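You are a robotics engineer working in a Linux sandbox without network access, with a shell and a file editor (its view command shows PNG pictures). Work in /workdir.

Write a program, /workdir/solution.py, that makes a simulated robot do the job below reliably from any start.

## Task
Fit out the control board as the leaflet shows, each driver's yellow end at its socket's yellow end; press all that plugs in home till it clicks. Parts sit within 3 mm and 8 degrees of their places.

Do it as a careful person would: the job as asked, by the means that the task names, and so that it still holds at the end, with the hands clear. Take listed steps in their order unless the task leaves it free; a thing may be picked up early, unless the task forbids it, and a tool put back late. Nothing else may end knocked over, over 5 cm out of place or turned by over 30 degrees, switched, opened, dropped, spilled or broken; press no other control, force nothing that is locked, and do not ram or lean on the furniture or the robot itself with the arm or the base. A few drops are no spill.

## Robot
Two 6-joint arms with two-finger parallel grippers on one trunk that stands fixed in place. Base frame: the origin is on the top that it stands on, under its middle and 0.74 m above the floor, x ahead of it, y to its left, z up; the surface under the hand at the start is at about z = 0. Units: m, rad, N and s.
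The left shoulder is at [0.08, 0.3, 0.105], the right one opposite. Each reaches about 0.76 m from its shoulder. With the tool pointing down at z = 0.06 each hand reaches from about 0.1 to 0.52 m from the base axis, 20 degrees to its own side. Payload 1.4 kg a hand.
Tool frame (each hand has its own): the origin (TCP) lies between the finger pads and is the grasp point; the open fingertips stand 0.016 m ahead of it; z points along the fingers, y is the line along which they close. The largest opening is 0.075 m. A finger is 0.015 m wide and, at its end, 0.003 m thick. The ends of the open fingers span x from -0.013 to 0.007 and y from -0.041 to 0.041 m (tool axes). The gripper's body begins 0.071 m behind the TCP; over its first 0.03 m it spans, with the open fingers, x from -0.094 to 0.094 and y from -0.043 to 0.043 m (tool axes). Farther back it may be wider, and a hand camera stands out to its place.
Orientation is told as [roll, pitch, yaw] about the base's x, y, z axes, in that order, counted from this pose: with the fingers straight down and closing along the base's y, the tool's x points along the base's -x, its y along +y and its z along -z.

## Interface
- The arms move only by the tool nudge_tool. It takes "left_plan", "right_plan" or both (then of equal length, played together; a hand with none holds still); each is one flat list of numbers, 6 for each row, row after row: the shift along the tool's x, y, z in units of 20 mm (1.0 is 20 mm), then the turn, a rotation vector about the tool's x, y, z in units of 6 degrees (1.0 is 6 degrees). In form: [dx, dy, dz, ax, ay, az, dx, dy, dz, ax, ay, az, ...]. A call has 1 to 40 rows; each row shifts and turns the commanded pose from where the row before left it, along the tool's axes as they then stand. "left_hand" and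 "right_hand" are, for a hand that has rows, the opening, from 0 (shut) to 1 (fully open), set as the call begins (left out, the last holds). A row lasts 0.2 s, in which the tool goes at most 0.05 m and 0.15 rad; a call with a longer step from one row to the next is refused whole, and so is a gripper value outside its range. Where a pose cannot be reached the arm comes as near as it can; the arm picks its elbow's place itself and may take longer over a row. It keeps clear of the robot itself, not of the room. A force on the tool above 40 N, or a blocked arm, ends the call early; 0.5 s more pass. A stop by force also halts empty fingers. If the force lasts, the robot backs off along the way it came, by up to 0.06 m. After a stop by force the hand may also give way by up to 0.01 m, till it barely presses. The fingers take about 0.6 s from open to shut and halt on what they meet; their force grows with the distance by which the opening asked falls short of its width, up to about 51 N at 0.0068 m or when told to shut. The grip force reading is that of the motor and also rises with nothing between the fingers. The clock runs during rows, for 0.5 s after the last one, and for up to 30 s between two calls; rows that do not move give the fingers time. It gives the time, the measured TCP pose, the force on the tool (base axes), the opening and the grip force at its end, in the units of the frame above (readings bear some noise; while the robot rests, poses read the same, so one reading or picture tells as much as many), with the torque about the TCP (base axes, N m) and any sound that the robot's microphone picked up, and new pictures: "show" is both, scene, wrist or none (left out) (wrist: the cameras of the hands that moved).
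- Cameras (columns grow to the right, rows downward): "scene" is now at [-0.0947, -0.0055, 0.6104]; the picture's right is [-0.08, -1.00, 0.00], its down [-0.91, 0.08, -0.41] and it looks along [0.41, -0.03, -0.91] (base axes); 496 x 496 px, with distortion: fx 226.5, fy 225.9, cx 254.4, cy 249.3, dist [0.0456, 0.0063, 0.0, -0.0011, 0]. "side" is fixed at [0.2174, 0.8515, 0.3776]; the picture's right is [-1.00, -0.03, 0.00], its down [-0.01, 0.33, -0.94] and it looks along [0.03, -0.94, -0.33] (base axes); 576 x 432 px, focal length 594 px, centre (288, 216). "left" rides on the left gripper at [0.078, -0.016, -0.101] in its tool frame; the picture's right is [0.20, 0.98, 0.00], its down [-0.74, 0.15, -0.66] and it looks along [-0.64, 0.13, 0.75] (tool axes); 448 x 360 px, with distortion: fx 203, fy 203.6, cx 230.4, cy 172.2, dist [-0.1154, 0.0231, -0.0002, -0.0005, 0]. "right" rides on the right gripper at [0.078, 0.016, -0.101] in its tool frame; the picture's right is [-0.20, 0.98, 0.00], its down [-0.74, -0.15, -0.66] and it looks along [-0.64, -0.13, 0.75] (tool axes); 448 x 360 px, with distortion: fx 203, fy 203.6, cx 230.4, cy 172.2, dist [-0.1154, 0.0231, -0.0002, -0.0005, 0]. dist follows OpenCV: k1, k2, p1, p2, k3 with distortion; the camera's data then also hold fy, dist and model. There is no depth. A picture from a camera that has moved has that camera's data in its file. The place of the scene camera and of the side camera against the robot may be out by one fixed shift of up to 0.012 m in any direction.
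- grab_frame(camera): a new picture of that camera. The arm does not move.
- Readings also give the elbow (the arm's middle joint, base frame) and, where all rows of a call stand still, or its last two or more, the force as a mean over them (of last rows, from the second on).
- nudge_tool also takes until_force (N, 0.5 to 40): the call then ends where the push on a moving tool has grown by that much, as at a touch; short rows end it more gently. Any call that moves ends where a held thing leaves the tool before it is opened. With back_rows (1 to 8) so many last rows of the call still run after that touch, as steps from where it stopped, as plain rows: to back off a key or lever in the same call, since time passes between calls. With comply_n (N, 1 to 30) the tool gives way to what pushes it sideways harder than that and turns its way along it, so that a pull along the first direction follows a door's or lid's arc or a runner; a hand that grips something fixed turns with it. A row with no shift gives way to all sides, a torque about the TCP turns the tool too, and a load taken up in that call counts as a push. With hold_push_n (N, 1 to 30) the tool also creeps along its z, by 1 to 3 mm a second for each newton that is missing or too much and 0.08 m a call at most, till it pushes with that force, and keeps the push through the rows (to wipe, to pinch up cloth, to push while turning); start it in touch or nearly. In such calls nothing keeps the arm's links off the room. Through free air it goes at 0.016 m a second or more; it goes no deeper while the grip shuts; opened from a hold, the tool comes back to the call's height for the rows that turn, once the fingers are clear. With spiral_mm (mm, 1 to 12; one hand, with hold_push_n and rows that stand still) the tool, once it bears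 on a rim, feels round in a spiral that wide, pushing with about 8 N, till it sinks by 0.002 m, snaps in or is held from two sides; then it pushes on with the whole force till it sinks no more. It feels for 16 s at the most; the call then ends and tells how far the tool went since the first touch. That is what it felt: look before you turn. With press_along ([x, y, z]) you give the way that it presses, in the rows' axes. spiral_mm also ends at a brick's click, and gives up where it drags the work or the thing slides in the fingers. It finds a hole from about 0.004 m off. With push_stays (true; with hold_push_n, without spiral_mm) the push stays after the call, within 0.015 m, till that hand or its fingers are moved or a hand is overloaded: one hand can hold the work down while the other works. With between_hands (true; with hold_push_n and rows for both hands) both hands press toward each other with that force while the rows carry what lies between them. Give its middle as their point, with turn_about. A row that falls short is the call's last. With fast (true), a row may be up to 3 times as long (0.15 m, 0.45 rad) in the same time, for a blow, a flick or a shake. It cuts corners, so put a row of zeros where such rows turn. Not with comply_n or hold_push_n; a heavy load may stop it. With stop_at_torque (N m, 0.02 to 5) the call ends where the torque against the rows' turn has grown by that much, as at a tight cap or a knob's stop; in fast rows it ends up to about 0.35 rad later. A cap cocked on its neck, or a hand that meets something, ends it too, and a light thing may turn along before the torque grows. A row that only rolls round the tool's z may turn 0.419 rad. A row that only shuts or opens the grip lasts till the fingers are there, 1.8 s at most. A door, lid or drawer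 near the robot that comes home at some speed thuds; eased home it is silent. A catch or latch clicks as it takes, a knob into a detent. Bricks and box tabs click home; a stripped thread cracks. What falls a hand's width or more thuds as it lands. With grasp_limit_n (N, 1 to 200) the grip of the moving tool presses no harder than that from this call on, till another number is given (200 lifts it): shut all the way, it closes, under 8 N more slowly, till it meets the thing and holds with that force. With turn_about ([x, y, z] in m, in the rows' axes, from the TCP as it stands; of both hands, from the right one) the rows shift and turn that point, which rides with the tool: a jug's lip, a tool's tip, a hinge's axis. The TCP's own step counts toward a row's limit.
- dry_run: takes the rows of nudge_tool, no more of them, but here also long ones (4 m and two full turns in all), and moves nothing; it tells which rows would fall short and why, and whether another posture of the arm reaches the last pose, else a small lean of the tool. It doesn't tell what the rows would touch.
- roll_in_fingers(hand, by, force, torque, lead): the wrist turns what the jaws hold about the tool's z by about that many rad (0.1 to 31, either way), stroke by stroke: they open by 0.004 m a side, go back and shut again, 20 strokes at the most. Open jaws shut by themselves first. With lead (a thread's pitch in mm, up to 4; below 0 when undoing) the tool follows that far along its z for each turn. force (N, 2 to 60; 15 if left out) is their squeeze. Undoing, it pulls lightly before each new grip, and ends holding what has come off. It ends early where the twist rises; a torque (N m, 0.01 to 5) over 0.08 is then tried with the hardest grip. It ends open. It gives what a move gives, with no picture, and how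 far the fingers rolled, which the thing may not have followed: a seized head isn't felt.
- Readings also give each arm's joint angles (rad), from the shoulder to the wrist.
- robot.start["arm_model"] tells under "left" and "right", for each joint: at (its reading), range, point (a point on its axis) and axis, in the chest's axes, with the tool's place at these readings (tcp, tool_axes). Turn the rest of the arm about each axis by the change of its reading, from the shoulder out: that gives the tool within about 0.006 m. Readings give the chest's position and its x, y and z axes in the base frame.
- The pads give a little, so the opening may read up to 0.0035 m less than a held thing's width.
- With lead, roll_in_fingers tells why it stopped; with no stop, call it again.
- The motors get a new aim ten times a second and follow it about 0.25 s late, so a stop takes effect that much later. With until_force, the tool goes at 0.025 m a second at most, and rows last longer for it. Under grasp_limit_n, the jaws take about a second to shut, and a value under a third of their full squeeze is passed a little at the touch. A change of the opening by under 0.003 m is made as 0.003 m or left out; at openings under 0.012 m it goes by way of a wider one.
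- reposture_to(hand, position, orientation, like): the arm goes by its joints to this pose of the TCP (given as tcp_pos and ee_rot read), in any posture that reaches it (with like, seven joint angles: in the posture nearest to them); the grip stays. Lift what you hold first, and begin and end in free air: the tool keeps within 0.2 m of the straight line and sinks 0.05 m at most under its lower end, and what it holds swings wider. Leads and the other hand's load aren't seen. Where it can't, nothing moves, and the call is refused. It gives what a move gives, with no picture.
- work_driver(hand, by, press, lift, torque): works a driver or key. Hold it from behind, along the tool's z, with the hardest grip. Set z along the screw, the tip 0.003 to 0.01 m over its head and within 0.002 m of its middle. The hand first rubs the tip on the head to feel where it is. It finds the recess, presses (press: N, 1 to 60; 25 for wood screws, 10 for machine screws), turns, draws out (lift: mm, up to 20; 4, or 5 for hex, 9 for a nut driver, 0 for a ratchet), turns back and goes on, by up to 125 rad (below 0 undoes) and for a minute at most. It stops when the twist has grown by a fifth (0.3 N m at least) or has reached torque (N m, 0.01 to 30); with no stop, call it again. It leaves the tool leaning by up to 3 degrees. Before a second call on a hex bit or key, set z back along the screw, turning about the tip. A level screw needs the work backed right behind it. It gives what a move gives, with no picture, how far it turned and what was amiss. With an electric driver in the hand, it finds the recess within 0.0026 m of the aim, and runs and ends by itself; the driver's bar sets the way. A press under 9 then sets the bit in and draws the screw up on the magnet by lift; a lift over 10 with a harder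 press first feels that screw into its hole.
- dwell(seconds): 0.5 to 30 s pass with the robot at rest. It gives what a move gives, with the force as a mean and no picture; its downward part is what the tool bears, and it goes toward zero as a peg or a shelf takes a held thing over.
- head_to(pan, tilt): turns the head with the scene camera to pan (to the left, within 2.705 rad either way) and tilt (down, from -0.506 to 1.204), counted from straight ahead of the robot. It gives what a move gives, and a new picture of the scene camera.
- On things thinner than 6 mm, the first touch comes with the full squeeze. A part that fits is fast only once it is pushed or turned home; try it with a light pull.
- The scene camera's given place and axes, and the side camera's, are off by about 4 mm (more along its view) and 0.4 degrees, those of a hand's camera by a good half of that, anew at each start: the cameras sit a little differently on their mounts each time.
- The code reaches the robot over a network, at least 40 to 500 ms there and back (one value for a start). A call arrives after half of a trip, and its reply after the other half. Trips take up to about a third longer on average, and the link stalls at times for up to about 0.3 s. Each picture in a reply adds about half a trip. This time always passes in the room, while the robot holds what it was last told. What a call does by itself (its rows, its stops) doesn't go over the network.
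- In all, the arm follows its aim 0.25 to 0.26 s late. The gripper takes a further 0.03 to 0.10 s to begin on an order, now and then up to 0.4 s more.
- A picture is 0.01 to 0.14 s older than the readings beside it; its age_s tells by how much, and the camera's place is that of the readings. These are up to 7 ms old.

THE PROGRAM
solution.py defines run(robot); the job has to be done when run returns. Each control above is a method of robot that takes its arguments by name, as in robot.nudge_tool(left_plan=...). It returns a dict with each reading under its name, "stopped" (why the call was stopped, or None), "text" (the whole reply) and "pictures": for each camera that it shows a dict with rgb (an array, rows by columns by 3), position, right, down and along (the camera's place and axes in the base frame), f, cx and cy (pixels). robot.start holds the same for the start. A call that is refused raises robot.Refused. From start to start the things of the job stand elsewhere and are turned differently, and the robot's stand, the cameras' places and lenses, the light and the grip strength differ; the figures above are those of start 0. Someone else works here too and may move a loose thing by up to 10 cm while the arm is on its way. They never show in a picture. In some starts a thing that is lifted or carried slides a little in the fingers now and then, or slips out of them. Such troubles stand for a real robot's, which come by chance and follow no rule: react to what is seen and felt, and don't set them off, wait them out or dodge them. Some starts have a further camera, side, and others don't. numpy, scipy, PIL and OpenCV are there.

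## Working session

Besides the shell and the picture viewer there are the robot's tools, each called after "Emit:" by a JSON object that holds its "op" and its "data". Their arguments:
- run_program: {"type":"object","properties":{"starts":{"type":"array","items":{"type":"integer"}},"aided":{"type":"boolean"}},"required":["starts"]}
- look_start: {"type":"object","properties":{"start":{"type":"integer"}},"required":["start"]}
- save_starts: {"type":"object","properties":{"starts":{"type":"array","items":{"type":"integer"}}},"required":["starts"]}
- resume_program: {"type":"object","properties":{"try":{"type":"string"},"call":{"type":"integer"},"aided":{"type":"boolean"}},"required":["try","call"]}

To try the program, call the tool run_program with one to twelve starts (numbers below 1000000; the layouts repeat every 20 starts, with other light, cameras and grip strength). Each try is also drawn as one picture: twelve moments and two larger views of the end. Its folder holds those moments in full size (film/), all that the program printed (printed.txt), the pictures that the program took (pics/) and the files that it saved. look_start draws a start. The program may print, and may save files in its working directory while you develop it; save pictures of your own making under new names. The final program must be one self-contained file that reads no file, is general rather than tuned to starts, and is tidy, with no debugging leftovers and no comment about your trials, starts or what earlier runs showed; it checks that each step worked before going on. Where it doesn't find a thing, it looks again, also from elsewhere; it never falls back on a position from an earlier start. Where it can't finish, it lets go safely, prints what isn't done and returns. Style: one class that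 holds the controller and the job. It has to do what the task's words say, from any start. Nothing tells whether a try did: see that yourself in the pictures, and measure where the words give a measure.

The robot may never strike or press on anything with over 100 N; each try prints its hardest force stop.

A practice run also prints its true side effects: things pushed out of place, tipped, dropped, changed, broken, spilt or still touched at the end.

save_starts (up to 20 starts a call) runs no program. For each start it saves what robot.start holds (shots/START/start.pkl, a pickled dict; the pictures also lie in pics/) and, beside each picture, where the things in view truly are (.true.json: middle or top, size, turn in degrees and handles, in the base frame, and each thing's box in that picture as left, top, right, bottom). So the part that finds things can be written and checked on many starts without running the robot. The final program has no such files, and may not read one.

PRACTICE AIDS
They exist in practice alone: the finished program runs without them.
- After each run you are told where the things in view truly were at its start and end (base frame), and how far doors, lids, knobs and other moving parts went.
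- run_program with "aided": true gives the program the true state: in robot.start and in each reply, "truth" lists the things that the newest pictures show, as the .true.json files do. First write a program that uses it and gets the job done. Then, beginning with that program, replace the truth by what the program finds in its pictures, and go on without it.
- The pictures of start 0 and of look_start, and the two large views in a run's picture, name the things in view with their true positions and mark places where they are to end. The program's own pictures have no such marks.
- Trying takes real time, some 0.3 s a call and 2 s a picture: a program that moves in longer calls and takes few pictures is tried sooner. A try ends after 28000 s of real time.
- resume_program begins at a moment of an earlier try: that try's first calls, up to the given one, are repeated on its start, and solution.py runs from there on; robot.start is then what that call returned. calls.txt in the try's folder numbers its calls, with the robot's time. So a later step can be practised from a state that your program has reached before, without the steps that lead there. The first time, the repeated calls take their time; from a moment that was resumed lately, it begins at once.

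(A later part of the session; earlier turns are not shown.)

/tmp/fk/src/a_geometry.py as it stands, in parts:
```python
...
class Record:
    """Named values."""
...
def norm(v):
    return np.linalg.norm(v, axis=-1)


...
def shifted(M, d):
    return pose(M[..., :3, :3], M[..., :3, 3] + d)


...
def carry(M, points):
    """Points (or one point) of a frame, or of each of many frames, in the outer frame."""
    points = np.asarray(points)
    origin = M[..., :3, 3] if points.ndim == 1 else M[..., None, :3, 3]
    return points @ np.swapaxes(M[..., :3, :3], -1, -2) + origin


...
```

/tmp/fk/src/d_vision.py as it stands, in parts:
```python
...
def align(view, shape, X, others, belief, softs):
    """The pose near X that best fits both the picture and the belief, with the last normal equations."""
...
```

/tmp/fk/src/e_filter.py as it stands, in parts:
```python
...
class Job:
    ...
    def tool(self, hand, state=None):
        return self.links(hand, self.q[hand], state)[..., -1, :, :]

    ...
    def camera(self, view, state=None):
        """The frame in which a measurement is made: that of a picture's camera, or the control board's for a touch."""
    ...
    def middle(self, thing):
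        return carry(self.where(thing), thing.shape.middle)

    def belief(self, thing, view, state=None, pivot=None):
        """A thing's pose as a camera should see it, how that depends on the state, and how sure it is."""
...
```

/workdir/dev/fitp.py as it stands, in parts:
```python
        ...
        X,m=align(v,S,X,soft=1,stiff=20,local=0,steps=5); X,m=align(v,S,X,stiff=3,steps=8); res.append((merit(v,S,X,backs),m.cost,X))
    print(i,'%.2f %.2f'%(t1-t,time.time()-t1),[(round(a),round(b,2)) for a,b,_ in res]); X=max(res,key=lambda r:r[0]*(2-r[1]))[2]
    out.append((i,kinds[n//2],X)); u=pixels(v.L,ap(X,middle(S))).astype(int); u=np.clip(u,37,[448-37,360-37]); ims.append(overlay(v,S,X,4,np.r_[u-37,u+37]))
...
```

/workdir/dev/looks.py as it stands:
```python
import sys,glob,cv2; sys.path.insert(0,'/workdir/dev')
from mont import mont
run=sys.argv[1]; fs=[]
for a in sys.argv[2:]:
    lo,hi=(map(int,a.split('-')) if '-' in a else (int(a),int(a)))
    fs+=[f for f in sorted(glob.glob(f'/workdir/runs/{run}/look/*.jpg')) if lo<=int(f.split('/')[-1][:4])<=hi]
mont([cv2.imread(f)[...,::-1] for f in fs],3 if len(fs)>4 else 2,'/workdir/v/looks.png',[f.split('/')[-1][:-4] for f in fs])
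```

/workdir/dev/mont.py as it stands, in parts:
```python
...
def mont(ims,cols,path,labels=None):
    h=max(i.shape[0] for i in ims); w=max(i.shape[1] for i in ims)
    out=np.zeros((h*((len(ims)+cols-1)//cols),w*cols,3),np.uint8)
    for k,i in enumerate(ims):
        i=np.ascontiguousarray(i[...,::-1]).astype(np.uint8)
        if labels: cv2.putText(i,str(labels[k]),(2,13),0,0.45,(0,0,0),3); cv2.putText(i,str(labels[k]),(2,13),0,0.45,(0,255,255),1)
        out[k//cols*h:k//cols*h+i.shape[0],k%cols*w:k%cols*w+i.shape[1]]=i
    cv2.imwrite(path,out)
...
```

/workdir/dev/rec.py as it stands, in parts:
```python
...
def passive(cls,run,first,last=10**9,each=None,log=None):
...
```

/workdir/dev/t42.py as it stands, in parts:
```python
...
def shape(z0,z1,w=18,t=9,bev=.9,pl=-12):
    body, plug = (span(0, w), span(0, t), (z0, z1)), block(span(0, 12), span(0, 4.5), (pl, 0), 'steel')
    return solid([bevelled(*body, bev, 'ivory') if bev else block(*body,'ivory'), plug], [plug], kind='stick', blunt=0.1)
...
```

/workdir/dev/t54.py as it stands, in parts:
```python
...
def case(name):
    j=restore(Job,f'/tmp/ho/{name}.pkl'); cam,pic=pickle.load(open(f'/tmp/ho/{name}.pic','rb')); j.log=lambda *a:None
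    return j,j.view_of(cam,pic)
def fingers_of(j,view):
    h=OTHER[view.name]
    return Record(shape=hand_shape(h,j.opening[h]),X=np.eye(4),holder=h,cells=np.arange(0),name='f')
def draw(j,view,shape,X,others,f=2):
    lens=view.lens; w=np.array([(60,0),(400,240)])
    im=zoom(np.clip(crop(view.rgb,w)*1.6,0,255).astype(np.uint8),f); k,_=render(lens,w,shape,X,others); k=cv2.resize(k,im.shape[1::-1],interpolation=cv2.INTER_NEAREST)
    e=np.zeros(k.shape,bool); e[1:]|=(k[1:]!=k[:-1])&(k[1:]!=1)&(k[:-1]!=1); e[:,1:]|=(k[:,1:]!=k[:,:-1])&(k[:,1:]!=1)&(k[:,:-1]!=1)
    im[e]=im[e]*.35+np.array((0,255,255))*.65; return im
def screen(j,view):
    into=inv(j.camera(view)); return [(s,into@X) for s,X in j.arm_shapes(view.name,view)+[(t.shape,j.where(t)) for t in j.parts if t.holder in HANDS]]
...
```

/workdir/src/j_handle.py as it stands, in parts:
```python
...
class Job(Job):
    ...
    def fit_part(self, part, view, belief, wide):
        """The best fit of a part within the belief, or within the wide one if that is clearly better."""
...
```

```bash
cd /workdir; cat dev/t53.py dev/t54.py; ls /tmp/ho | head -80; cat dev/rec.py; cat dev/notes.sh
```

```text
"""Collects (job state, view) at every look during a hand-over."""
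from rec import *
import glob,copy
out=[]
run=sys.argv[1]; firsts=sorted(int(f.split('_')[-1][:-4]) for f in glob.glob(f'/workdir/runs/{run}/job_*.pkl') if 'end' not in f)[1:]
sys.path.insert(0,f'/workdir/runs/{run}/src')
from l_job import *
os.makedirs('/tmp/ho',exist_ok=True)
def each(j):
    def shown(view,part):
        if norm(j.tool('left')[:3,3]-j.tool('right')[:3,3])<.11 and part.holder in HANDS:
            pic=j.reply['pictures'][view.name]; snap,sb=j.snap,j.sight_board; del j.snap,j.sight_board
            save(j,f'/tmp/ho/{run}_{j.robot.n}.pkl'); pickle.dump((view.name,pic),open(f'/tmp/ho/{run}_{j.robot.n}.pic','wb')); j.snap,j.sight_board=snap,sb
    j.shown=shown
for a,b in zip(firsts,firsts[1:]+[10**6]):
    try: passive(Job,run,a,b,each)
    except Exception as e: print(run,a,repr(e))
from rec import *
from l_job import *
from mont import *
import glob
def case(name):
    j=restore(Job,f'/tmp/ho/{name}.pkl'); cam,pic=pickle.load(open(f'/tmp/ho/{name}.pic','rb')); j.log=lambda *a:None
    return j,j.view_of(cam,pic)
def fingers_of(j,view):
    h=OTHER[view.name]
    return Record(shape=hand_shape(h,j.opening[h]),X=np.eye(4),holder=h,cells=np.arange(0),name='f')
def draw(j,view,shape,X,others,f=2):
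    lens=view.lens; w=np.array([(60,0),(400,240)])
    im=zoom(np.clip(crop(view.rgb,w)*1.6,0,255).astype(np.uint8),f); k,_=render(lens,w,shape,X,others); k=cv2.resize(k,im.shape[1::-1],interpolation=cv2.INTER_NEAREST)
    e=np.zeros(k.shape,bool); e[1:]|=(k[1:]!=k[:-1])&(k[1:]!=1)&(k[:-1]!=1); e[:,1:]|=(k[:,1:]!=k[:,:-1])&(k[:,1:]!=1)&(k[:,:-1]!=1)
    im[e]=im[e]*.35+np.array((0,255,255))*.65; return im
def screen(j,view):
    into=inv(j.camera(view)); return [(s,into@X) for s,X in j.arm_shapes(view.name,view)+[(t.shape,j.where(t)) for t in j.parts if t.holder in HANDS]]
if __name__=='__main__':
    ims=[]
    for n in sys.argv[1:]:
        j,view=case(n); F=fingers_of(j,view); b=j.belief(F,view)
        ims.append(draw(j,view,F.shape,b.X,screen(j,view)))
    mont(ims,3,'/workdir/v/f.png',sys.argv[1:])
021_start0_173.pic
021_start0_173.pkl
021_start0_178.pic
021_start0_178.pkl
021_start0_180.pic
021_start0_180.pkl
021_start0_188.pic
021_start0_188.pkl
021_start0_189.pic
021_start0_189.pkl
021_start0_245.pic
021_start0_245.pkl
021_start0_250.pic
021_start0_250.pkl
021_start0_255.pic
021_start0_255.pkl
021_start0_263.pic
021_start0_263.pkl
021_start0_264.pic
021_start0_264.pkl
021_start0_418.pic
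021_start0_418.pkl
021_start0_423.pic
021_start0_423.pkl
021_start0_428.pic
021_start0_428.pkl
021_start0_436.pic
021_start0_436.pkl
021_start0_437.pic
021_start0_437.pkl
021_start0_486.pic
021_start0_486.pkl
021_start0_491.pic
021_start0_491.pkl
021_start0_496.pic
021_start0_496.pkl
021_start0_504.pic
021_start0_504.pkl
021_start0_505.pic
021_start0_505.pkl
021_start0_551.pic
021_start0_551.pkl
021_start0_556.pic
021_start0_556.pkl
021_start0_561.pic
021_start0_561.pkl
021_start0_575.pic
021_start0_575.pkl
021_start0_580.pic
021_start0_580.pkl
021_start0_585.pic
021_start0_585.pkl
021_start0_598.pic
021_start0_598.pkl
021_start0_603.pic
021_start0_603.pkl
021_start0_608.pic
021_start0_608.pkl
021_start0_616.pic
021_start0_616.pkl
021_start0_617.pic
021_start0_617.pkl
021_start0_663.pic
021_start0_663.pkl
021_start0_668.pic
021_start0_668.pkl
021_start0_673.pic
021_start0_673.pkl
021_start0_681.pic
021_start0_681.pkl
021_start0_682.pic
021_start0_682.pkl
021_start0_734.pic
021_start0_734.pkl
021_start0_739.pic
021_start0_739.pkl
021_start0_744.pic
021_start0_744.pkl
021_start0_751.pic
021_start0_751.pkl
import os; os.environ["OPENBLAS_NUM_THREADS"]="1"
import sys,pickle,time; sys.path[:0]=['/workdir/src','/workdir/dev']
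import numpy as np
np.set_printoptions(precision=2,suppress=True,linewidth=200)
class Recorder:
    def __init__(s,robot):
        s.robot=robot; s.start=robot.start; s.Refused=robot.Refused; s.f=open('log.pkl','wb'); s.n=0; os.path.exists('src') or os.system('mkdir -p src; cp /workdir/src/*.py src/'); s.put('start',{},robot.start)
    def put(s,*a): pickle.dump(a,s.f); s.f.flush()
    def __getattr__(s,name):
        def call(**kw):
            r=getattr(s.robot,name)(**kw); s.n+=1; s.put(name,kw,r); return r
        return call
def load(run):
    out=[]
    with open(f'/workdir/runs/{run}/log.pkl','rb') as f:
        while True:
            try: out.append(pickle.load(f))
            except Exception: return out
def logger(j,name='notes.txt'):
    f=open(name,'w')
    def log(*w): print('%.0f'%j.reply.get('time_s',0),getattr(j.robot,'n',0),*[np.round(x,2) if isinstance(x,(float,np.ndarray,np.floating)) else x for x in w],file=f,flush=True)
    j.log=log
def save(j,path):
    d={k:v for k,v in vars(j).items() if k not in('robot','log','lenses','shown','fit')+EVENTS}; d['reply']={k:v for k,v in j.reply.items() if k!='pictures'}
    S=[(t.shape,t.shape.stencils,t.shape.grasps) for t in j.things]
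    for sh,*_ in S: sh.stencils=sh.grasps=None
    pickle.dump(d,open(path,'wb'))
    for sh,st,gr in S: sh.stencils,sh.grasps=st,gr
def restore(cls,path,robot=None):
    j=cls(); vars(j).update(pickle.load(open(path,'rb'))); j.robot=robot; j.lenses={}; return j
class Replay:
    """Feeds recorded replies back, from call number first on."""
    class Refused(Exception): pass
    class End(BaseException): pass
    def __init__(s,run,first=0): s.L=load(run); s.start=s.L[0][2]; s.n=first
    def __getattr__(s,name):
        def call(**kw):
            s.n+=1
            if s.n>=len(s.L) or s.L[s.n][0]!=name or set(s.L[s.n][1])!=set(kw): raise Replay.End(s.n)
            return s.L[s.n][2]
        return call
def shower(j):
    """Saves a zoomed overlay for each look."""
    import cv2; from mont import overlay,zoom; from d_vision import window_of,carry,inv,crop
    os.makedirs('look',exist_ok=True)
    def shown(view,part):
        if part.X is None: return
        m=carry(inv(j.camera(view)),j.middle(part)); w=window_of(view.lens,m[None],45 if part.shape.radius<.05 else 180)
        if np.diff(w,axis=0).min()<10: return
        f=3 if part.shape.radius<.05 else 1
        im=np.hstack([zoom(np.clip(crop(view.rgb,w),0,255).astype(np.uint8),f),overlay(j,view,[part,j.board],f,w)])
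        cv2.imwrite('look/%04d_%s.jpg'%(j.robot.n,view.name),im[...,::-1],[1,92])
    j.shown=shown
def events(j,path='events.pkl'):
    """Records estimator events for passive replays."""
    f=open(path,'wb')
    def wrap(name):
        inner=getattr(j,name)
        def call(*a):
            b=[('part',j.parts.index(x)) if any(x is p for p in j.parts) else x for x in a]
            pickle.dump((j.robot.n+(name=='look'),name,b),f); f.flush(); return inner(*a)
        setattr(j,name,call)
    for name in EVENTS:
        if hasattr(j,name): wrap(name)
EVENTS=('look','attach','bear','release')
def stream(path):
    out=[]
    with open(path,'rb') as f:
        while True:
            try: out.append(pickle.load(f))
            except Exception: return out
def passive(cls,run,first,last=10**9,each=None,log=None):
    L=load(run); j=restore(cls,f'/workdir/runs/{run}/job_{first}.pkl'); E=stream(f'/workdir/runs/{run}/events.pkl'); from a_geometry import Record
    j.robot=Record(n=first); j.log=log or (lambda *a:None); j.snap=lambda h:j.view_of(h,j.reply['pictures'][h]); j.sight_board=lambda v:j.sight_large(j.board,v)
    if each: each(j)
    for n in range(first+1,min(last+1,len(L))):
        j.robot.n=n
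        if L[n][0]=='nudge_tool': j.note(L[n][2])
        for m,name,a in E:
            if m==n: getattr(j,name)(*[j.parts[x[1]] if isinstance(x,tuple) and x[0]=='part' else x for x in a])
    return j
def rerun(run,first,hook,own=True):
    """Runs the run's own code again on its recorded replies, from a saved job on; hook(j,*words) gets the log."""
    if own: sys.path.insert(0,f'/workdir/runs/{run}/src')
    import l_job,cv2; cv2.setNumThreads(1)
    j=restore(l_job.Job,f'/workdir/runs/{run}/job_{first}.pkl',Replay(run,first)); j.log=lambda *w:hook(j,*w)
    name=[l.split(None,3)[3].strip() for l in open(f'/workdir/runs/{run}/notes.txt',errors='ignore') if l.split()[1:3] in ([str(first),'STEP'],[str(first),'ACT'])][-1]
    j.reply=j.robot.L[first][2]; k=[s.name for s in j.steps].index(name)
    try:
        for s in j.steps[k:]+j.steps: j.fit(s)
    except Replay.End as e: print('replay ends',e)
    return j
#!/bin/bash
# notes.sh run pattern
grep -a "$2" /workdir/runs/$1/notes.txt | sed 's/np.float64//g; s/\(\.[0-9][0-9]\)[0-9]*/\1/g; s/  */ /g; s/\[ /[/g' | cut -c1-${3:-170}
```

```bash
cd /workdir; cat > dev/t56.py <<'EOF'
"""Finger sighting on saved hand-over cases: miss at the tip in the other hand's tool frame."""
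from t54 import *
cv2.setNumThreads(1)
def fitf(j,view):
    F=fingers_of(j,view); pivot=carry(inv(j.camera(view))@j.tool(F.holder),TIP-0.008*Z_AXIS); b=j.belief(F,view,pivot=pivot)
    fit=align(view,F.shape,b.X,screen(j,view),b,[(1.2,4),(0.5,3),(0,4)])
    return F,b,fit
if __name__=='__main__':
    ims=[];names=[]
    for n in sys.argv[1:]:
        j,view=case(n); t=time.time(); F,b,fit=fitf(j,view)
        if fit is None: print(n,None); continue
        miss=gap(fit.X,b.X,b.pivot); R=b.X[:3,:3]
        post=np.linalg.inv(np.linalg.inv(b.cov)+fit.info)
        print(n,view.name,'holder',[p.holder for p in j.parts if p.holder in HANDS],'miss',miss[:3]@R*1e3,miss[3:]@R*1e3,'sd',np.sqrt(np.diag(R.T@b.cov[:3,:3]@R))*1e3,'post',np.sqrt(np.diag(R.T@post[:3,:3]@R))*1e3,'chi %.1f cost %.2f edges %d'%(miss@np.linalg.solve(b.cov,miss),fit.cost,fit.edges),'%.1fs'%(time.time()-t))
        ims+=[draw(j,view,F.shape,b.X,screen(j,view)),draw(j,view,F.shape,fit.X,screen(j,view))]; names+=[n,'fit']
    mont(ims[:12],2,'/workdir/v/f.png',names[:12])
EOF
cd dev; python3 t56.py 021_start0_{173,178,180,188,189,245,250,255,263,264,551,556,561,575,580,585,598,603,608,616,617}
```

```text
021_start0_173 right holder ['left'] miss [-0.43  0.18  0.21] [ 0.49  1.77 -0.9 ] sd [0.42 0.29 0.4 ] post [0.24 0.23 0.16] chi 1.8 cost 0.45 edges 616 0.1s
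021_start0_178 right holder ['left'] miss [-0.51  0.26  0.28] [ 0.17  1.73 -1.39] sd [0.47 0.39 0.42] post [0.29 0.29 0.14] chi 2.5 cost 0.41 edges 503 0.1s
021_start0_180 right holder ['left'] miss [-0.45  0.19  0.37] [-0.22  1.9  -1.12] sd [0.43 0.36 0.41] post [0.28 0.28 0.14] chi 2.2 cost 0.39 edges 424 0.1s
021_start0_188 right holder ['right'] miss [ 0.33 -0.08  0.44] [-0.89  1.24  0.65] sd [0.91 0.76 0.82] post [0.37 0.41 0.2 ] chi 0.6 cost 0.43 edges 1236 0.1s
021_start0_189 left holder ['right'] miss [-0.52  0.09  1.61] [ 5.13  2.86 -0.03] sd [0.3  0.63 0.39] post [0.14 0.52 0.13] chi 19.9 cost 0.45 edges -480 0.2s
021_start0_245 right holder ['left'] miss [ 0.05 -0.04  0.11] [-0.5  -0.03 -0.27] sd [0.4  0.25 0.39] post [0.24 0.19 0.17] chi 0.3 cost 0.41 edges 955 0.1s
021_start0_250 right holder ['left'] miss [0.04 0.08 0.25] [-0.72  0.34 -0.63] sd [0.44 0.37 0.4 ] post [0.28 0.27 0.15] chi 0.6 cost 0.37 edges 611 0.2s
021_start0_255 right holder ['left'] miss [0.03 0.06 0.19] [-0.69  0.16 -0.72] sd [0.42 0.36 0.4 ] post [0.27 0.26 0.15] chi 0.4 cost 0.38 edges 627 0.1s
021_start0_263 right holder ['right'] miss [ 0.36 -0.11  0.2 ] [-0.76  0.92 -0.68] sd [0.9  0.89 0.76] post [0.39 0.42 0.15] chi 0.6 cost 0.46 edges 1789 0.1s
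021_start0_264 left holder ['right'] miss [-0.32  0.09  1.48] [3.74 4.36 1.08] sd [0.26 0.44 0.4 ] post [0.15 0.39 0.18] chi 18.7 cost 0.42 edges -516 0.2s
021_start0_551 left holder ['right'] miss [-0.02 -0.15  0.75] [-3.04  0.97  0.78] sd [0.37 0.26 0.41] post [0.28 0.2  0.13] chi 3.8 cost 0.36 edges 499 0.2s
021_start0_556 left holder ['right'] miss [ 0.02 -0.47  0.91] [-2.34  1.78  1.13] sd [0.59 0.54 0.45] post [0.36 0.32 0.12] chi 5.3 cost 0.34 edges 97 0.3s
021_start0_561 left holder ['right'] miss [ 0.1  -0.43  0.82] [-2.18  2.07  1.3 ] sd [0.64 0.59 0.45] post [0.38 0.34 0.12] chi 4.5 cost 0.31 edges 144 0.2s
021_start0_575 left holder ['right'] miss [-0.07 -0.14  0.76] [-3.08  1.49  0.91] sd [0.4  0.28 0.37] post [0.3  0.23 0.12] chi 4.7 cost 0.34 edges 433 0.2s
021_start0_580 left holder ['right'] miss [ 0.13 -0.14  0.65] [-1.44  1.43  0.64] sd [0.57 0.52 0.4 ] post [0.37 0.32 0.12] chi 2.8 cost 0.33 edges 211 0.2s
021_start0_585 left holder ['right'] miss [ 0.13 -0.28  0.64] [-1.25  1.51  0.9 ] sd [0.63 0.6  0.4 ] post [0.4  0.35 0.12] chi 2.9 cost 0.32 edges 239 0.2s
021_start0_598 left holder ['right'] miss [ 0.21 -0.05  0.5 ] [-1.25 -0.16  1.18] sd [0.37 0.35 0.31] post [0.27 0.26 0.14] chi 3.6 cost 0.41 edges -338 0.2s
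021_start0_603 left holder ['right'] miss [ 0.29 -0.16  0.63] [-2.45 -0.6   0.97] sd [0.33 0.32 0.29] post [0.22 0.22 0.12] chi 7.4 cost 0.39 edges -742 0.2s
021_start0_608 left holder ['right'] miss [ 0.23 -0.11  0.6 ] [-2.12 -0.48  0.61] sd [0.31 0.31 0.28] post [0.21 0.22 0.12] chi 6.4 cost 0.36 edges -550 0.2s
021_start0_616 left holder ['left'] miss [-0.48  0.75  1.09] [-2.36 -0.76  1.5 ] sd [0.96 0.88 0.86] post [0.31 0.37 0.21] chi 3.3 cost 0.41 edges -194 0.2s
021_start0_617 right holder ['left'] miss [-0.37 -0.09  0.02] [0.2  0.35 0.97] sd [0.29 0.43 0.35] post [0.09 0.34 0.26] chi 1.7 cost 0.65 edges -459 0.1s
```

```bash
cd /workdir; dev/notes.sh 021_start0 '' 200 | awk '$2>=535 && $2<=620' | grep -v ' large'; python3 dev/looks.py 021_start0 546-617
```

```text
858 538 settle right 3 [1.19 0.34 0.06 -0.82 0.37 3.38]
859 539 part fuse None right near True area 652 colour 1.2 values [1.61] miss [0.24 -0.06 0.38 3.93 2.02 0.27] odds -5.43
862 543 settle right 3 [-0.88 0.09 0.01 -1.29 -0.06 2.54]
863 544 shut right 18.0 19.0 50.8
865 545 settle right 0 [2.57 0.35 5.75 -0.4 -13.19 1.27]
866 546 part fuse right right near True area 700 colour 1.05 values [1.58] miss [-0.09 0.08 0.36 88.33 -11.9 -10.18] odds -1.95
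866 546 PLAN 15 A fuse 5.0 ['right', 'left'] [0.76 1.34]
872 548 part fuse right right near True area 685 colour 0.81 values [1.59] miss [0.03 -0.13 0.58 30.77 -3.58 -3.33] odds -4.61
877 551 part fuse right left near True area 128 colour 0.95 values [1.04] miss [0.24 0.23 -0.02 3.86 -3.9 1.49] odds -3.05
881 555 settle left 3 [-0.12 0.26 0.8 -0.92 6.17 -4.32]
882 556 part fuse right left near True area 163 colour 0.7 values [1.5] miss [-0.3 0.3 0.04 2.02 -1.46 1.56] odds -3.58
886 560 settle left 3 [-0.37 -0.12 1. -1.99 -0.05 -1.86]
886 561 part fuse right left near True area 162 colour 0.67 values [1.46] miss [-0.12 0.19 0.02 0.96 -0.85 -0.55] odds -4.05
890 565 settle left 3 [1.18 0.24 0.23 -0.11 -5.35 3.24]
891 566 shut left 0.0 5.0 39.5
893 568 SETBACK the left hand has missed the fuse
895 569 PLAN 15 A fuse 5.04 ['right', 'left'] [0.76 1.34]
901 572 part fuse right right near True area 681 colour 0.73 values [1.55] miss [-0.02 -0.03 0.04 15.79 -6.21 -1.97] odds -4.88
906 575 part fuse right left near True area 127 colour 0.75 values [1.01] miss [0.07 0.07 -0. 1.7 -1.32 -0.22] odds -4.07
910 579 settle left 3 [-0.21 0.17 -1.12 2.27 -0.2 3.56]
911 580 part fuse right left near True area 162 colour 0.69 values [1.35] miss [-0.26 -0.06 0. 0.3 -0.88 0.01] odds -3.6
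915 584 settle left 3 [0.14 0.72 1.71 -2.06 -0.2 1.29]
916 585 part fuse right left near True area 162 colour 0.72 values [1.57] miss [-0.21 0.13 0.01 0.85 -0.68 0.15] odds -4.05
919 588 settle left 3 [0.01 -0.09 0.34 1.65 -1.04 3.54]
920 589 shut left 0.0 5.0 39.0
922 591 SETBACK the left hand has missed the fuse
923 592 PLAN 15 A fuse 5.05 ['right', 'left'] [0.76 1.34]
932 595 part fuse right right near True area 681 colour 0.72 values [1.4] miss [0.01 -0.01 0.04 5.9 -2.37 -1.66] odds -4.8
939 598 part fuse right left near True area 148 colour 0.88 values [0.94] miss [-0.34 -0.05 -0.06 1.9 1.46 -4.72] odds -4.16
944 602 settle left 3 [-0.04 0.1 0.19 0.25 -3.08 4.18]
944 603 part fuse right left wide True area 187 colour 0.6 values [0.6 0.66] miss [-0.15 -0.87 0.51 2.99 -16.37 -13.36] odds -4.1
948 607 settle left 3 [0. -1.15 1.14 -4.3 -5.16 -1.89]
949 608 part fuse right left near True area 189 colour 0.67 values [0.95] miss [0.11 -0.01 -0.01 -0.07 -1.44 -0.15] odds -5.41
953 612 settle left 3 [-0.02 -0.12 1.39 -4.35 -0.83 -2.07]
954 613 shut left 4.2 5.0 50.6
957 615 settle right 0 [3.04 -2.74 0.54 -0.42 -5.77 -7.64]
958 616 part fuse left left near True area 206 colour 1.08 values [1.95] miss [0.16 -0.07 0.04 34.7 4.99 8.97] odds -1.83
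959 617 part fuse left right near True area 489 colour 1.39 values [2.15] miss [0.73 -0.13 -0. 4.73 -14.49 10.21] odds -3.57
964 618 PLAN 15 A fuse 1.35 ['left'] [1.35]
969 620 part fuse left left near True area 204 colour 1.09 values [1.54] miss [-0.02 0.02 -0.07 1.9 5.69 5.86] odds -3.5
```

View /workdir/v/looks.png

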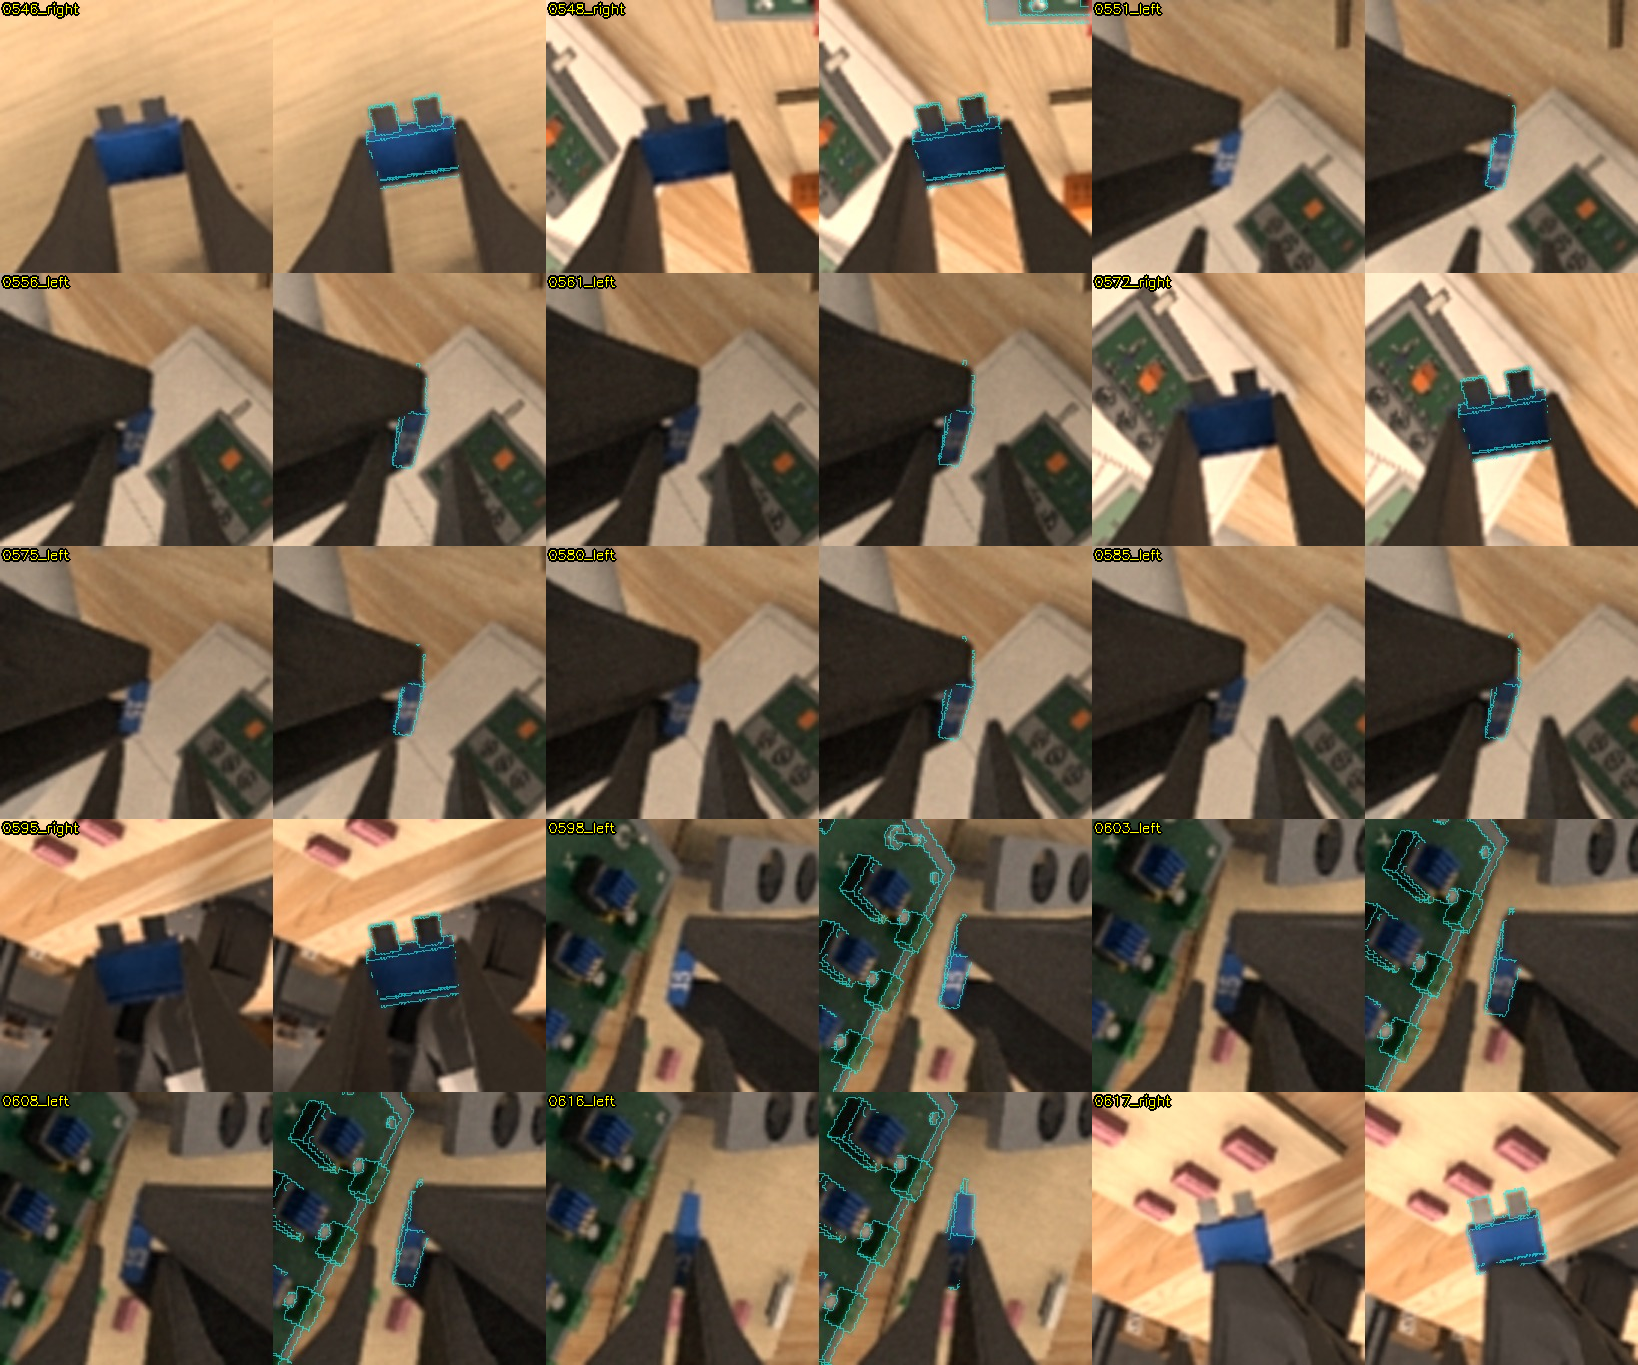

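```bash
cd /workdir; for s in 0 2 3 6 8 11; do echo == $s; dev/notes.sh 021_start$s 'SETBACK' 110; done; cat > dev/t57.py <<'EOF'
import sys,re,glob,numpy as np
rows=[]
for f in glob.glob(f'/workdir/runs/{sys.argv[1]}_*/notes.txt'):
    for l in open(f,errors='ignore'):
        m=re.match(r'\d+ (\d+) part (\w+) (\w+) (\w+) (\w+) (\w+) area (\d+) colour (\S+) values \[(.*?)\]',l)
        if m:
            v=[float(x) for x in m[9].split()]; c=float(m[8])
            rows.append((m[2],m[3] if m[3] in('None','board') else 'own' if m[3]==m[4] else 'other',m[5],m[6],int(m[7]),c,v[-1]-c-.12*(m[5]=='near'),f.split('/')[-2],m[1]))
for kind in sorted({r[0] for r in rows}):
    for h in('None','own','other','board'):
        R=[r for r in rows if r[:2]==(kind,h)]
        if R: print(kind,h,len(R),'wide',sum(r[2]=='wide' for r in R),'area',np.percentile([r[4] for r in R],[0,10,50]).round(),'colour',np.percentile([r[5] for r in R],[0,10,50]).round(2),'edges',np.percentile([r[6] for r in R],[0,10,50]).round(2))
for r in rows:
    if r[3]=='False': print(*[round(x,2) if isinstance(x,float) else x for x in r])
EOF
python3 dev/t57.py 021
```

```text
== 0
772 481 SETBACK the hands find no place to meet
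893 568 SETBACK the left hand has missed the fuse
922 591 SETBACK the left hand has missed the fuse
== 2
692 391 SETBACK the right hand cannot reach there
692 391 SETBACK the right hand cannot reach there
692 391 SETBACK the right hand cannot reach there
692 391 SETBACK the right hand cannot reach there
692 391 SETBACK the right hand cannot reach there
692 391 SETBACK the right hand cannot reach there
692 391 SETBACK the right hand cannot reach there
692 391 SETBACK the right hand cannot reach there
947 576 SETBACK the left hand has missed the fuse
1375 903 SETBACK the right hand was stopped: stopped in row 17 (right hand): the arm was blocked (hand on some
== 3
448 221 SETBACK the right hand is held off the driver
696 403 SETBACK the left hand was stopped: stopped in row 3 (left hand): the held thing left the tool; the com
807 481 SETBACK the right hand is held off the driver
990 619 SETBACK the right hand cannot reach there
990 619 SETBACK the right hand cannot reach there
990 619 SETBACK the right hand cannot reach there
990 619 SETBACK the right hand cannot reach there
990 619 SETBACK the right hand cannot reach there
990 619 SETBACK the right hand cannot reach there
990 619 SETBACK the right hand cannot reach there
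990 619 SETBACK the right hand cannot reach there
1026 643 SETBACK the left hand is held off the fuse
== 6
851 477 SETBACK the right hand is held off the fuse
1465 890 SETBACK the stick sits askew in the fingers
1478 895 SETBACK the right hand cannot reach there
1544 942 SETBACK the stick sits askew in the fingers
1579 961 SETBACK the right hand is held off the stick
1615 981 SETBACK the right hand is held off the stick
1655 1005 SETBACK the right hand has missed the stick
1671 1012 SETBACK the control board has been moved
== 8
475 268 SETBACK the driver is held off its socket
593 364 SETBACK the driver is held off its socket
707 458 SETBACK the driver is held off its socket
825 555 SETBACK the driver is held off its socket
865 588 SETBACK the driver sits askew in the fingers
870 591 SETBACK the driver sits askew in the fingers
873 593 SETBACK the driver sits askew in the fingers
876 595 SETBACK the driver sits askew in the fingers
878 597 SETBACK the driver sits askew in the fingers
881 599 SETBACK the driver sits askew in the fingers
884 601 SETBACK the driver sits askew in the fingers
886 603 SETBACK the driver sits askew in the fingers
== 11
324 128 SETBACK the control board has been moved
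420 193 SETBACK the left hand is held off the driver
525 268 SETBACK the driver is not where it was
650 351 SETBACK the driver is not where it was
675 364 SETBACK the driver is not where it was
700 377 SETBACK the driver is not where it was
732 395 SETBACK the driver is not where it was
758 408 SETBACK the driver is not where it was
784 421 SETBACK the driver is not where it was
808 434 SETBACK the driver is not where it was
833 447 SETBACK the driver is not where it was
1591 963 SETBACK the driver is not where it was
bridge None 6 wide 1 area [11993. 12126. 15441.] colour [1.58 1.59 1.69] edges [-0.12 -0.12 -0.02]
bridge own 7 wide 1 area [21876. 21942. 22070.] colour [1.44 1.49 1.63] edges [-0.18 -0.17 -0.02]
bridge other 3 wide 1 area [3290. 3333. 3505.] colour [1.44 1.46 1.52] edges [0.11 0.13 0.19]
bridge board 1 wide 1 area [14868. 14868. 14868.] colour [1.57 1.57 1.57] edges [0.11 0.11 0.11]
driver None 102 wide 11 area [338. 582. 734.] colour [-0.07  0.14  0.96] edges [-0.65 -0.05  0.44]
driver own 165 wide 25 area [486. 607. 733.] colour [-0.75  0.38  0.8 ] edges [-0.33 -0.19  0.37]
driver other 139 wide 20 area [124. 323. 465.] colour [-1.21 -0.    0.72] edges [-0.52 -0.23  0.4 ]
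driver board 28 wide 9 area [443. 459. 538.] colour [0.61 0.85 1.13] edges [-0.62 -0.27  0.4 ]
fuse None 45 wide 0 area [334. 436. 549.] colour [0.56 1.   1.42] edges [-0.13  0.08  0.28]
fuse own 64 wide 4 area [199. 201. 214.] colour [0.05 0.44 1.01] edges [-0.36 -0.12  0.24]
fuse other 57 wide 14 area [ 98. 126. 182.] colour [-0.45  0.57  0.9 ] edges [-0.84 -0.35  0.44]
fuse board 12 wide 0 area [163. 175. 186.] colour [1.15 1.2  1.42] edges [-0.74 -0.69 -0.42]
radio None 12 wide 0 area [296. 301. 404.] colour [0.56 0.8  0.91] edges [0.06 0.31 0.44]
radio own 12 wide 2 area [417. 418. 454.] colour [0.41 0.45 0.6 ] edges [-0.44 -0.25 -0.03]
radio board 4 wide 0 area [351. 354. 370.] colour [0.62 0.63 0.74] edges [-0.24 -0.19  0.  ]
relay None 12 wide 0 area [1454. 1508. 1974.] colour [1.65 1.7  1.9 ] edges [1.57 1.75 1.98]
relay own 20 wide 11 area [2120. 2133. 2562.] colour [1.36 1.42 1.64] edges [2.19 2.39 2.82]
relay other 16 wide 7 area [ 668.  760. 1366.] colour [1.51 1.53 1.71] edges [2.51 2.62 2.86]
relay board 4 wide 1 area [1624. 1679. 1834.] colour [1.42 1.43 1.52] edges [2.92 3.01 3.26]
stick None 12 wide 0 area [1317. 1449. 1735.] colour [1.02 1.07 1.19] edges [1.11 1.16 1.39]
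stick own 38 wide 15 area [ 189.  850. 1850.] colour [-0.93 -0.54 -0.02] edges [1.27 1.57 2.7 ]
stick other 46 wide 25 area [ 217.  577. 1172.] colour [-1.18 -0.43 -0.14] edges [1.77 2.22 2.96]
stick board 3 wide 0 area [400. 469. 743.] colour [-0.03  0.14  0.81] edges [1.52 1.53 1.58]
driver None near False 731 0.01 -0.05 021_start11 268
driver None near False 736 0.14 -0.03 021_start11 351
driver None near False 742 0.13 -0.03 021_start11 364
driver None near False 729 0.12 0.05 021_start11 377
driver None near False 731 0.09 -0.01 021_start11 395
driver None near False 740 0.08 -0.06 021_start11 408
driver None near False 731 0.1 -0.09 021_start11 421
driver None near False 738 0.16 -0.07 021_start11 434
driver None near False 732 0.05 -0.02 021_start11 447
driver None near False 722 -0.07 -0.09 021_start11 963
driver other near False 339 0.18 -0.18 021_start6 357
driver other near False 421 0.2 -0.31 021_start6 362
driver other near False 410 0.18 -0.24 021_start6 366
stick board near False 400 -0.03 1.52 021_start2 1009
fuse other near False 192 -0.45 -0.55 021_start0 668
fuse other near False 186 -0.25 -0.84 021_start0 673
driver other near False 233 -1.21 -0.31 021_start8 119
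driver other near False 377 0.34 -0.36 021_start8 323
```

```bash
cd /workdir/dev; cat > t58.py <<'EOF'
"""Presence scores where the part is not."""
from rec import *
import glob,re
from l_job import *
cv2.setNumThreads(1)
rng=np.random.default_rng(1)
for run in sys.argv[1:]:
    firsts=sorted(int(f.split('_')[-1][:-4]) for f in glob.glob(f'/workdir/runs/{run}/job_*.pkl') if 'end' not in f)[1:]
    def each(j):
        def shown(view,part):
            if part.holder is None and part.X is not None and part.shape.kind!='bridge':
                X=part.X; out=[]
                for k in range(3):
                    a=rng.uniform(0,7); part.X=shifted(X,.04*np.array([np.cos(a),np.sin(a),0])*(k>0))
                    if k and min(norm(j.middle(p)-j.middle(part)) for p in j.parts if p is not part and p.X is not None)<.03: continue
                    belief=j.belief(part,view); own=belief.J[:,part.cells]
                    wide=Record(X=belief.X,pivot=belief.pivot,cov=belief.cov+own@SLIPS[None]@own.T)
                    fit=j.fit_part(part,view,belief,wide)
                    if fit: print('ROW',part.name,int(k>0),'%.2f %.2f'%(fit.words[3],fit.value-fit.words[3]-.12*fit.near if part.name not in PLAIN else fit.score),fit.there,run,j.robot.n)
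                part.X=X
        j.shown=shown
    for a,b in zip(firsts,firsts[1:]+[10**6]):
        try: passive(Job,run,a,b,each)
        except Exception as e: print(run,a,repr(e))
EOF
(python3 t58.py 021_start0 021_start11 > /tmp/a1.txt &  python3 t58.py 021_start2 021_start6 > /tmp/a2.txt; wait); cat /tmp/a1.txt /tmp/a2.txt | python3 -c "
import sys,numpy as np
R=[l.split() for l in sys.stdin if l.startswith('ROW')]
for k in sorted({r[1] for r in R}):
  for a in '01':
    v=np.array([[float(r[3]),float(r[4])] for r in R if r[1]==k and r[2]==a]); print(k,a,len(v),np.percentile(v[:,0],[0,5,50,90,100]).round(2),np.percentile(v[:,1],[0,5,50,90,100]).round(2),sum(r[5]=='True' for r in R if r[1]==k and r[2]==a))
"
```

```text
driver 0 46 [-0.07  0.08  1.12  1.32  1.41] [-0.68 -0.5   0.46  0.91  1.24] 44
driver 1 82 [-2.31 -2.15 -1.32 -0.22  0.03] [-1.73 -1.31 -0.54 -0.25  0.14] 0
fuse 0 42 [0.58 0.76 1.38 1.66 1.79] [-0.11  0.    0.3   0.7   0.93] 42
fuse 1 74 [-2.43 -2.41 -1.81 -0.37 -0.2 ] [-0.83 -0.65 -0.29 -0.01  0.23] 1
radio 0 9 [0.86 0.86 0.94 1.33 1.35] [0.4  0.4  0.47 0.79 0.81] 9
radio 1 16 [-2.08 -1.98 -1.12 -0.28 -0.14] [-1.01 -0.96 -0.22  0.07  0.33] 1
relay 0 12 [1.65 1.67 1.9  1.98 2.01] [3.67 3.68 3.78 4.01 4.05] 12
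relay 1 23 [-2.16 -2.   -1.67 -1.25 -0.58] [0.98 1.02 1.36 1.97 2.3 ] 0
stick 0 12 [1.04 1.05 1.2  1.53 1.59] [2.36 2.42 2.7  3.01 3.06] 12
stick 1 24 [-1.92 -1.75 -0.68 -0.27 -0.16] [0.05 0.33 1.17 1.56 1.75] 0
```

```bash
cd /workdir/dev; cat t34.py; cat fake.py | head -120; cat tfake.py; cat clicks.py
```

```text
from fake import *
for s in range(20):
    T=truth(s); b=[t for t in T if t['name']=='control board'][0]
    X=pose(spin(Z_AXIS,np.radians(b['yaw'])),[*b['centre'][:2],.003]); port=carry(X,np.array([.09,-.085,.018])); d=X[:3,1]
    o=''
    for t in T:
        if t['name'][:4] in('memo','fan '): o+=' | %s %s yaw %d tilt %d'%(t['name'][:4],np.round(t['centre'],3),t['yaw'],t['tilt'])
    print(s,'board',np.round(b['centre'][:2],3),int(b['yaw']),'port',np.round(port[:2],3),'push',np.round(d[:2],2),o)
"""Kinematic stand-in for the robot, drawn with my own models."""
from rec import *
from e_filter import *
import json,copy
def truth(s):
    out=[]
    for c in ('scene','left','right'):
        for t in json.load(open(f'/workdir/shots/{s}/pics/000_{c}.true.json'))['things']:
            if not any(t['name']==u['name'] and t['centre']==u['centre'] for u in out): out.append(t)
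    return out
class Fake:
    class Refused(Exception): pass
    def __init__(s,n,seed=0):
        st=pickle.load(open(f'/workdir/shots/{n}/start.pkl','rb')); s.st=st; s.rng=np.random.default_rng(seed); s.t=0; s.calls=0; s.pics=0
        s.j=j=Job(); j.setup(Record(start=st)); j.things=[]; s.aim={h:tool_reading(st,h) for h in HANDS}
        for h in HANDS: j.state[FIRST[h]+OFFSET]=s.rng.normal(size=6)*.015; j.state[FIRST[h]+MOUNT]=s.rng.normal(size=6)*.002
        def add(name,shape,X): t=Record(name=name,shape=shape,X=X,holder=None,cells=np.arange(0)); j.things.append(t); return t
        fz=['red','blue','green']; lf=False
        for t in truth(n):
            c=np.array(t['centre']); Rz=spin(Z_AXIS,np.radians(t['yaw'])); X=pose(Rz,[*c[:2],0]); nm=t['name']
            if nm=='control board': s.board=add(nm,board_shape(),shifted(X,.0029*Z_AXIS)); yb=c[1]
            elif nm=='leaflet': lf=add(nm,solid([wedge((0,0,193,-210,210),(267,186,195,-210,210),'paper')]),X@pose(spin(Z_AXIS,np.pi/2),[0,-.0965,0]))
            elif nm=='parts board': add(nm,parts_board_shape('left' if t['size'][0]<.23 else 'right'),X)
            else:
                sh={'axis':lambda:driver_shape('blue'),'extr':lambda:driver_shape('red'),'blad':lambda:fuse_shape(fz.pop().replace('red','scarlet')),'bed ':relay_shape,'radi':radio_shape,'memo':stick_shape,'fan ':bridge_shape}[nm[:4]]()
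                tl=np.radians(t['tilt']); R=Rz@(spin(X_AXIS,tl) if nm[:4] in('memo','fan ') or t['tilt']>150 else spin(Y_AXIS,tl))
                if nm[:4]=='memo': R=Rz@spin(X_AXIS,tl)
                add(nm,sh,pose(R,c-R@sh.middle))
        if not lf: add('leaflet',solid([wedge((0,0,193,-210,210),(267,186,195,-210,210),'paper')]),pose(p=[s.board.X[0,3]+.16,yb+.05,0]))
        s.start=s.reply(('scene',)+HANDS)
    def picture(s,name):
        s.pics+=1; j=s.j; p=dict(s.st['pictures'][name]); v=j.view_of(name,p); C=j.camera(v); lens=v.lens; win=np.array([(0,0),lens.size])
        shapes=[(t.shape,j.where(t)) for t in j.things]+j.arm_shapes('left')+j.arm_shapes('right')
        img=np.zeros((lens.size[1]*2,lens.size[0]*2,3),F32)+PAINT['wood']; best=np.zeros(img.shape[:2],F32)
        for sh,X in shapes:
            w=window_of(lens,carry(inv(C)@X,sh.verts),30)
            if np.diff(w,axis=0).min()<1: continue
            k,n=render(lens,w,sh,inv(C)@X); m=n>crop(best,w,2)
            up=[1,1]+[.72+.28*([-X[2,0],X[2,0],-X[2,1],X[2,1],-X[2,2],X[2,2],0][min(q[1],6)]) for q in sh.keys[2:]]
            col=sh.colours*np.array(up,F32)[:,None]; col[1]=50; crop(img,w,2)[m]=col[k[m]]; crop(best,w,2)[m]=n[m]
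        p['rgb']=np.clip(blur(halved(img),.6)+s.rng.normal(size=v.rgb.shape)*2,0,255).astype(np.uint8)
        if name!='scene':
            G=tool_at(name,j.q[name])@j.mounts[name]; p.update(position=G[:3,3],right=G[:3,0],down=G[:3,1],along=G[:3,2])
        return p
    def reply(s,show=(),**more):
        r=dict(stopped=None,text='',time_s=s.t,pictures={n:s.picture(n) for n in show})
        for h in HANDS:
            M=tool_at(h,s.j.q[h]); R=M[:3,:3]@DOWN
            r.update({h+'_tcp_pos':M[:3,3],h+'_ee_rot':[np.arctan2(R[2,1],R[2,2]),-np.arcsin(R[2,0]),np.arctan2(R[1,0],R[0,0])],h+'_gripper_width':s.j.opening[h],
                      h+'_contact_force':[0,0,0],h+'_mean force':[0,0,0],h+'_gripper_force':40 if any(t.holder==h for t in s.j.things) else 0})
        r.update(more); return r
    def grab_frame(s,camera): return dict(pictures={camera:s.picture(camera)})
    def fingers(s,h,w):
        j=s.j; M=j.tool(h)
        for t in j.things:
            if getattr(t.shape,'skin',None) is None: continue
            X=inv(M)@j.where(t); P=carry(X,t.shape.skin); P=P[(P[:,2]<.0152)&(P[:,2]>-.02)&(P[:,0]<.007)&(P[:,0]>-.0053+(P[:,2]-.0137)*.89)&(abs(P[:,1])<j.opening[h]/2+.002)]
            if len(P) and np.ptp(P[:,1])>w:
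                if not any(u.holder==OTHER[h] for u in [t]): X[1,3]-=(P[:,1].max()+P[:,1].min())/2
                t.also=t.holder if t.holder not in(None,h) else getattr(t,'also',None); t.X,t.holder=X,h; j.opening[h]=np.ptp(P[:,1])-.001; return
            if t.holder==h: t.X,t.holder=j.where(t),None
        j.opening[h]=w
    def nudge_tool(s,show=None,**kw):
        s.calls+=1; moved=[]
        for h in HANDS:
            if h+'_plan' not in kw: continue
            rows=np.reshape(kw[h+'_plan'],(-1,6)); moved.append(h); s.t+=.2*len(rows)+.7
            assert 1<=len(rows)<=40 and norm(rows[:,:3]).max()<=2.5 and norm(rows[:,3:]).max()*np.radians(6)<=.15,(len(rows),norm(rows[:,:3]).max(),norm(rows[:,3:]).max())
            if h+'_hand' in kw: s.fingers(h,kw[h+'_hand']*.075)
            for r in rows:
                s.aim[h]=s.aim[h]@pose(rot(r[3:]*np.radians(6)),r[:3]*.02); q,room=joints_for(h,s.aim[h])
                if room<-.03: print('FAKE: out of reach',h,q,room); s.aim[h]=tool_at(h,s.j.q[h]); break
                s.j.q[h]=q
        return s.reply({'wrist':moved,'both':moved+['scene'],'scene':['scene']}.get(show,()))
import sys,os; sys.path[:0]=['/workdir/dev','/workdir']
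from fake import *
import solution
os.makedirs('/tmp/fk',exist_ok=True); os.chdir('/tmp/fk')
for n in sys.argv[1:]:
    r=Fake(int(n)); r.start['truth']=truth(int(n)); solution.run(r); print(n,'sim',r.t,r.calls,r.pics)
import sys,glob,re
for run in sorted(glob.glob(f'/workdir/runs/{sys.argv[1]}_start*')):
    print('==',run.split('/')[-1]); line=''
    for l in open(run+'/notes.txt',errors='ignore'):
        w=l.replace('[',' ').replace(']',' ').split()
        if len(w)<3: continue
        if w[2]=='STEP':
            if line: print(line)
            line='%-9s'%(w[3])
        elif w[2]=='press' and float(w[4])>5: line+=' %s'%w[4]+('*(%.0f)'%(sum(float(x)**2 for x in w[5:8])**.5) if 'snap' in l else '')
        elif w[2]=='PECK': line+=' p%.1f'%float(w[7])
        elif w[2]=='SEAT': line+=' |%.1f'%float(w[-1])
        elif w[2]=='PLAN' : line+=' '+''.join(x.strip("',")[0].upper() for x in w if 'left' in x or 'right' in x)
        elif w[2]=='SETBACK': line+=' X'
        elif w[2]=='END': line+=' END'
    print(line[:700])
```

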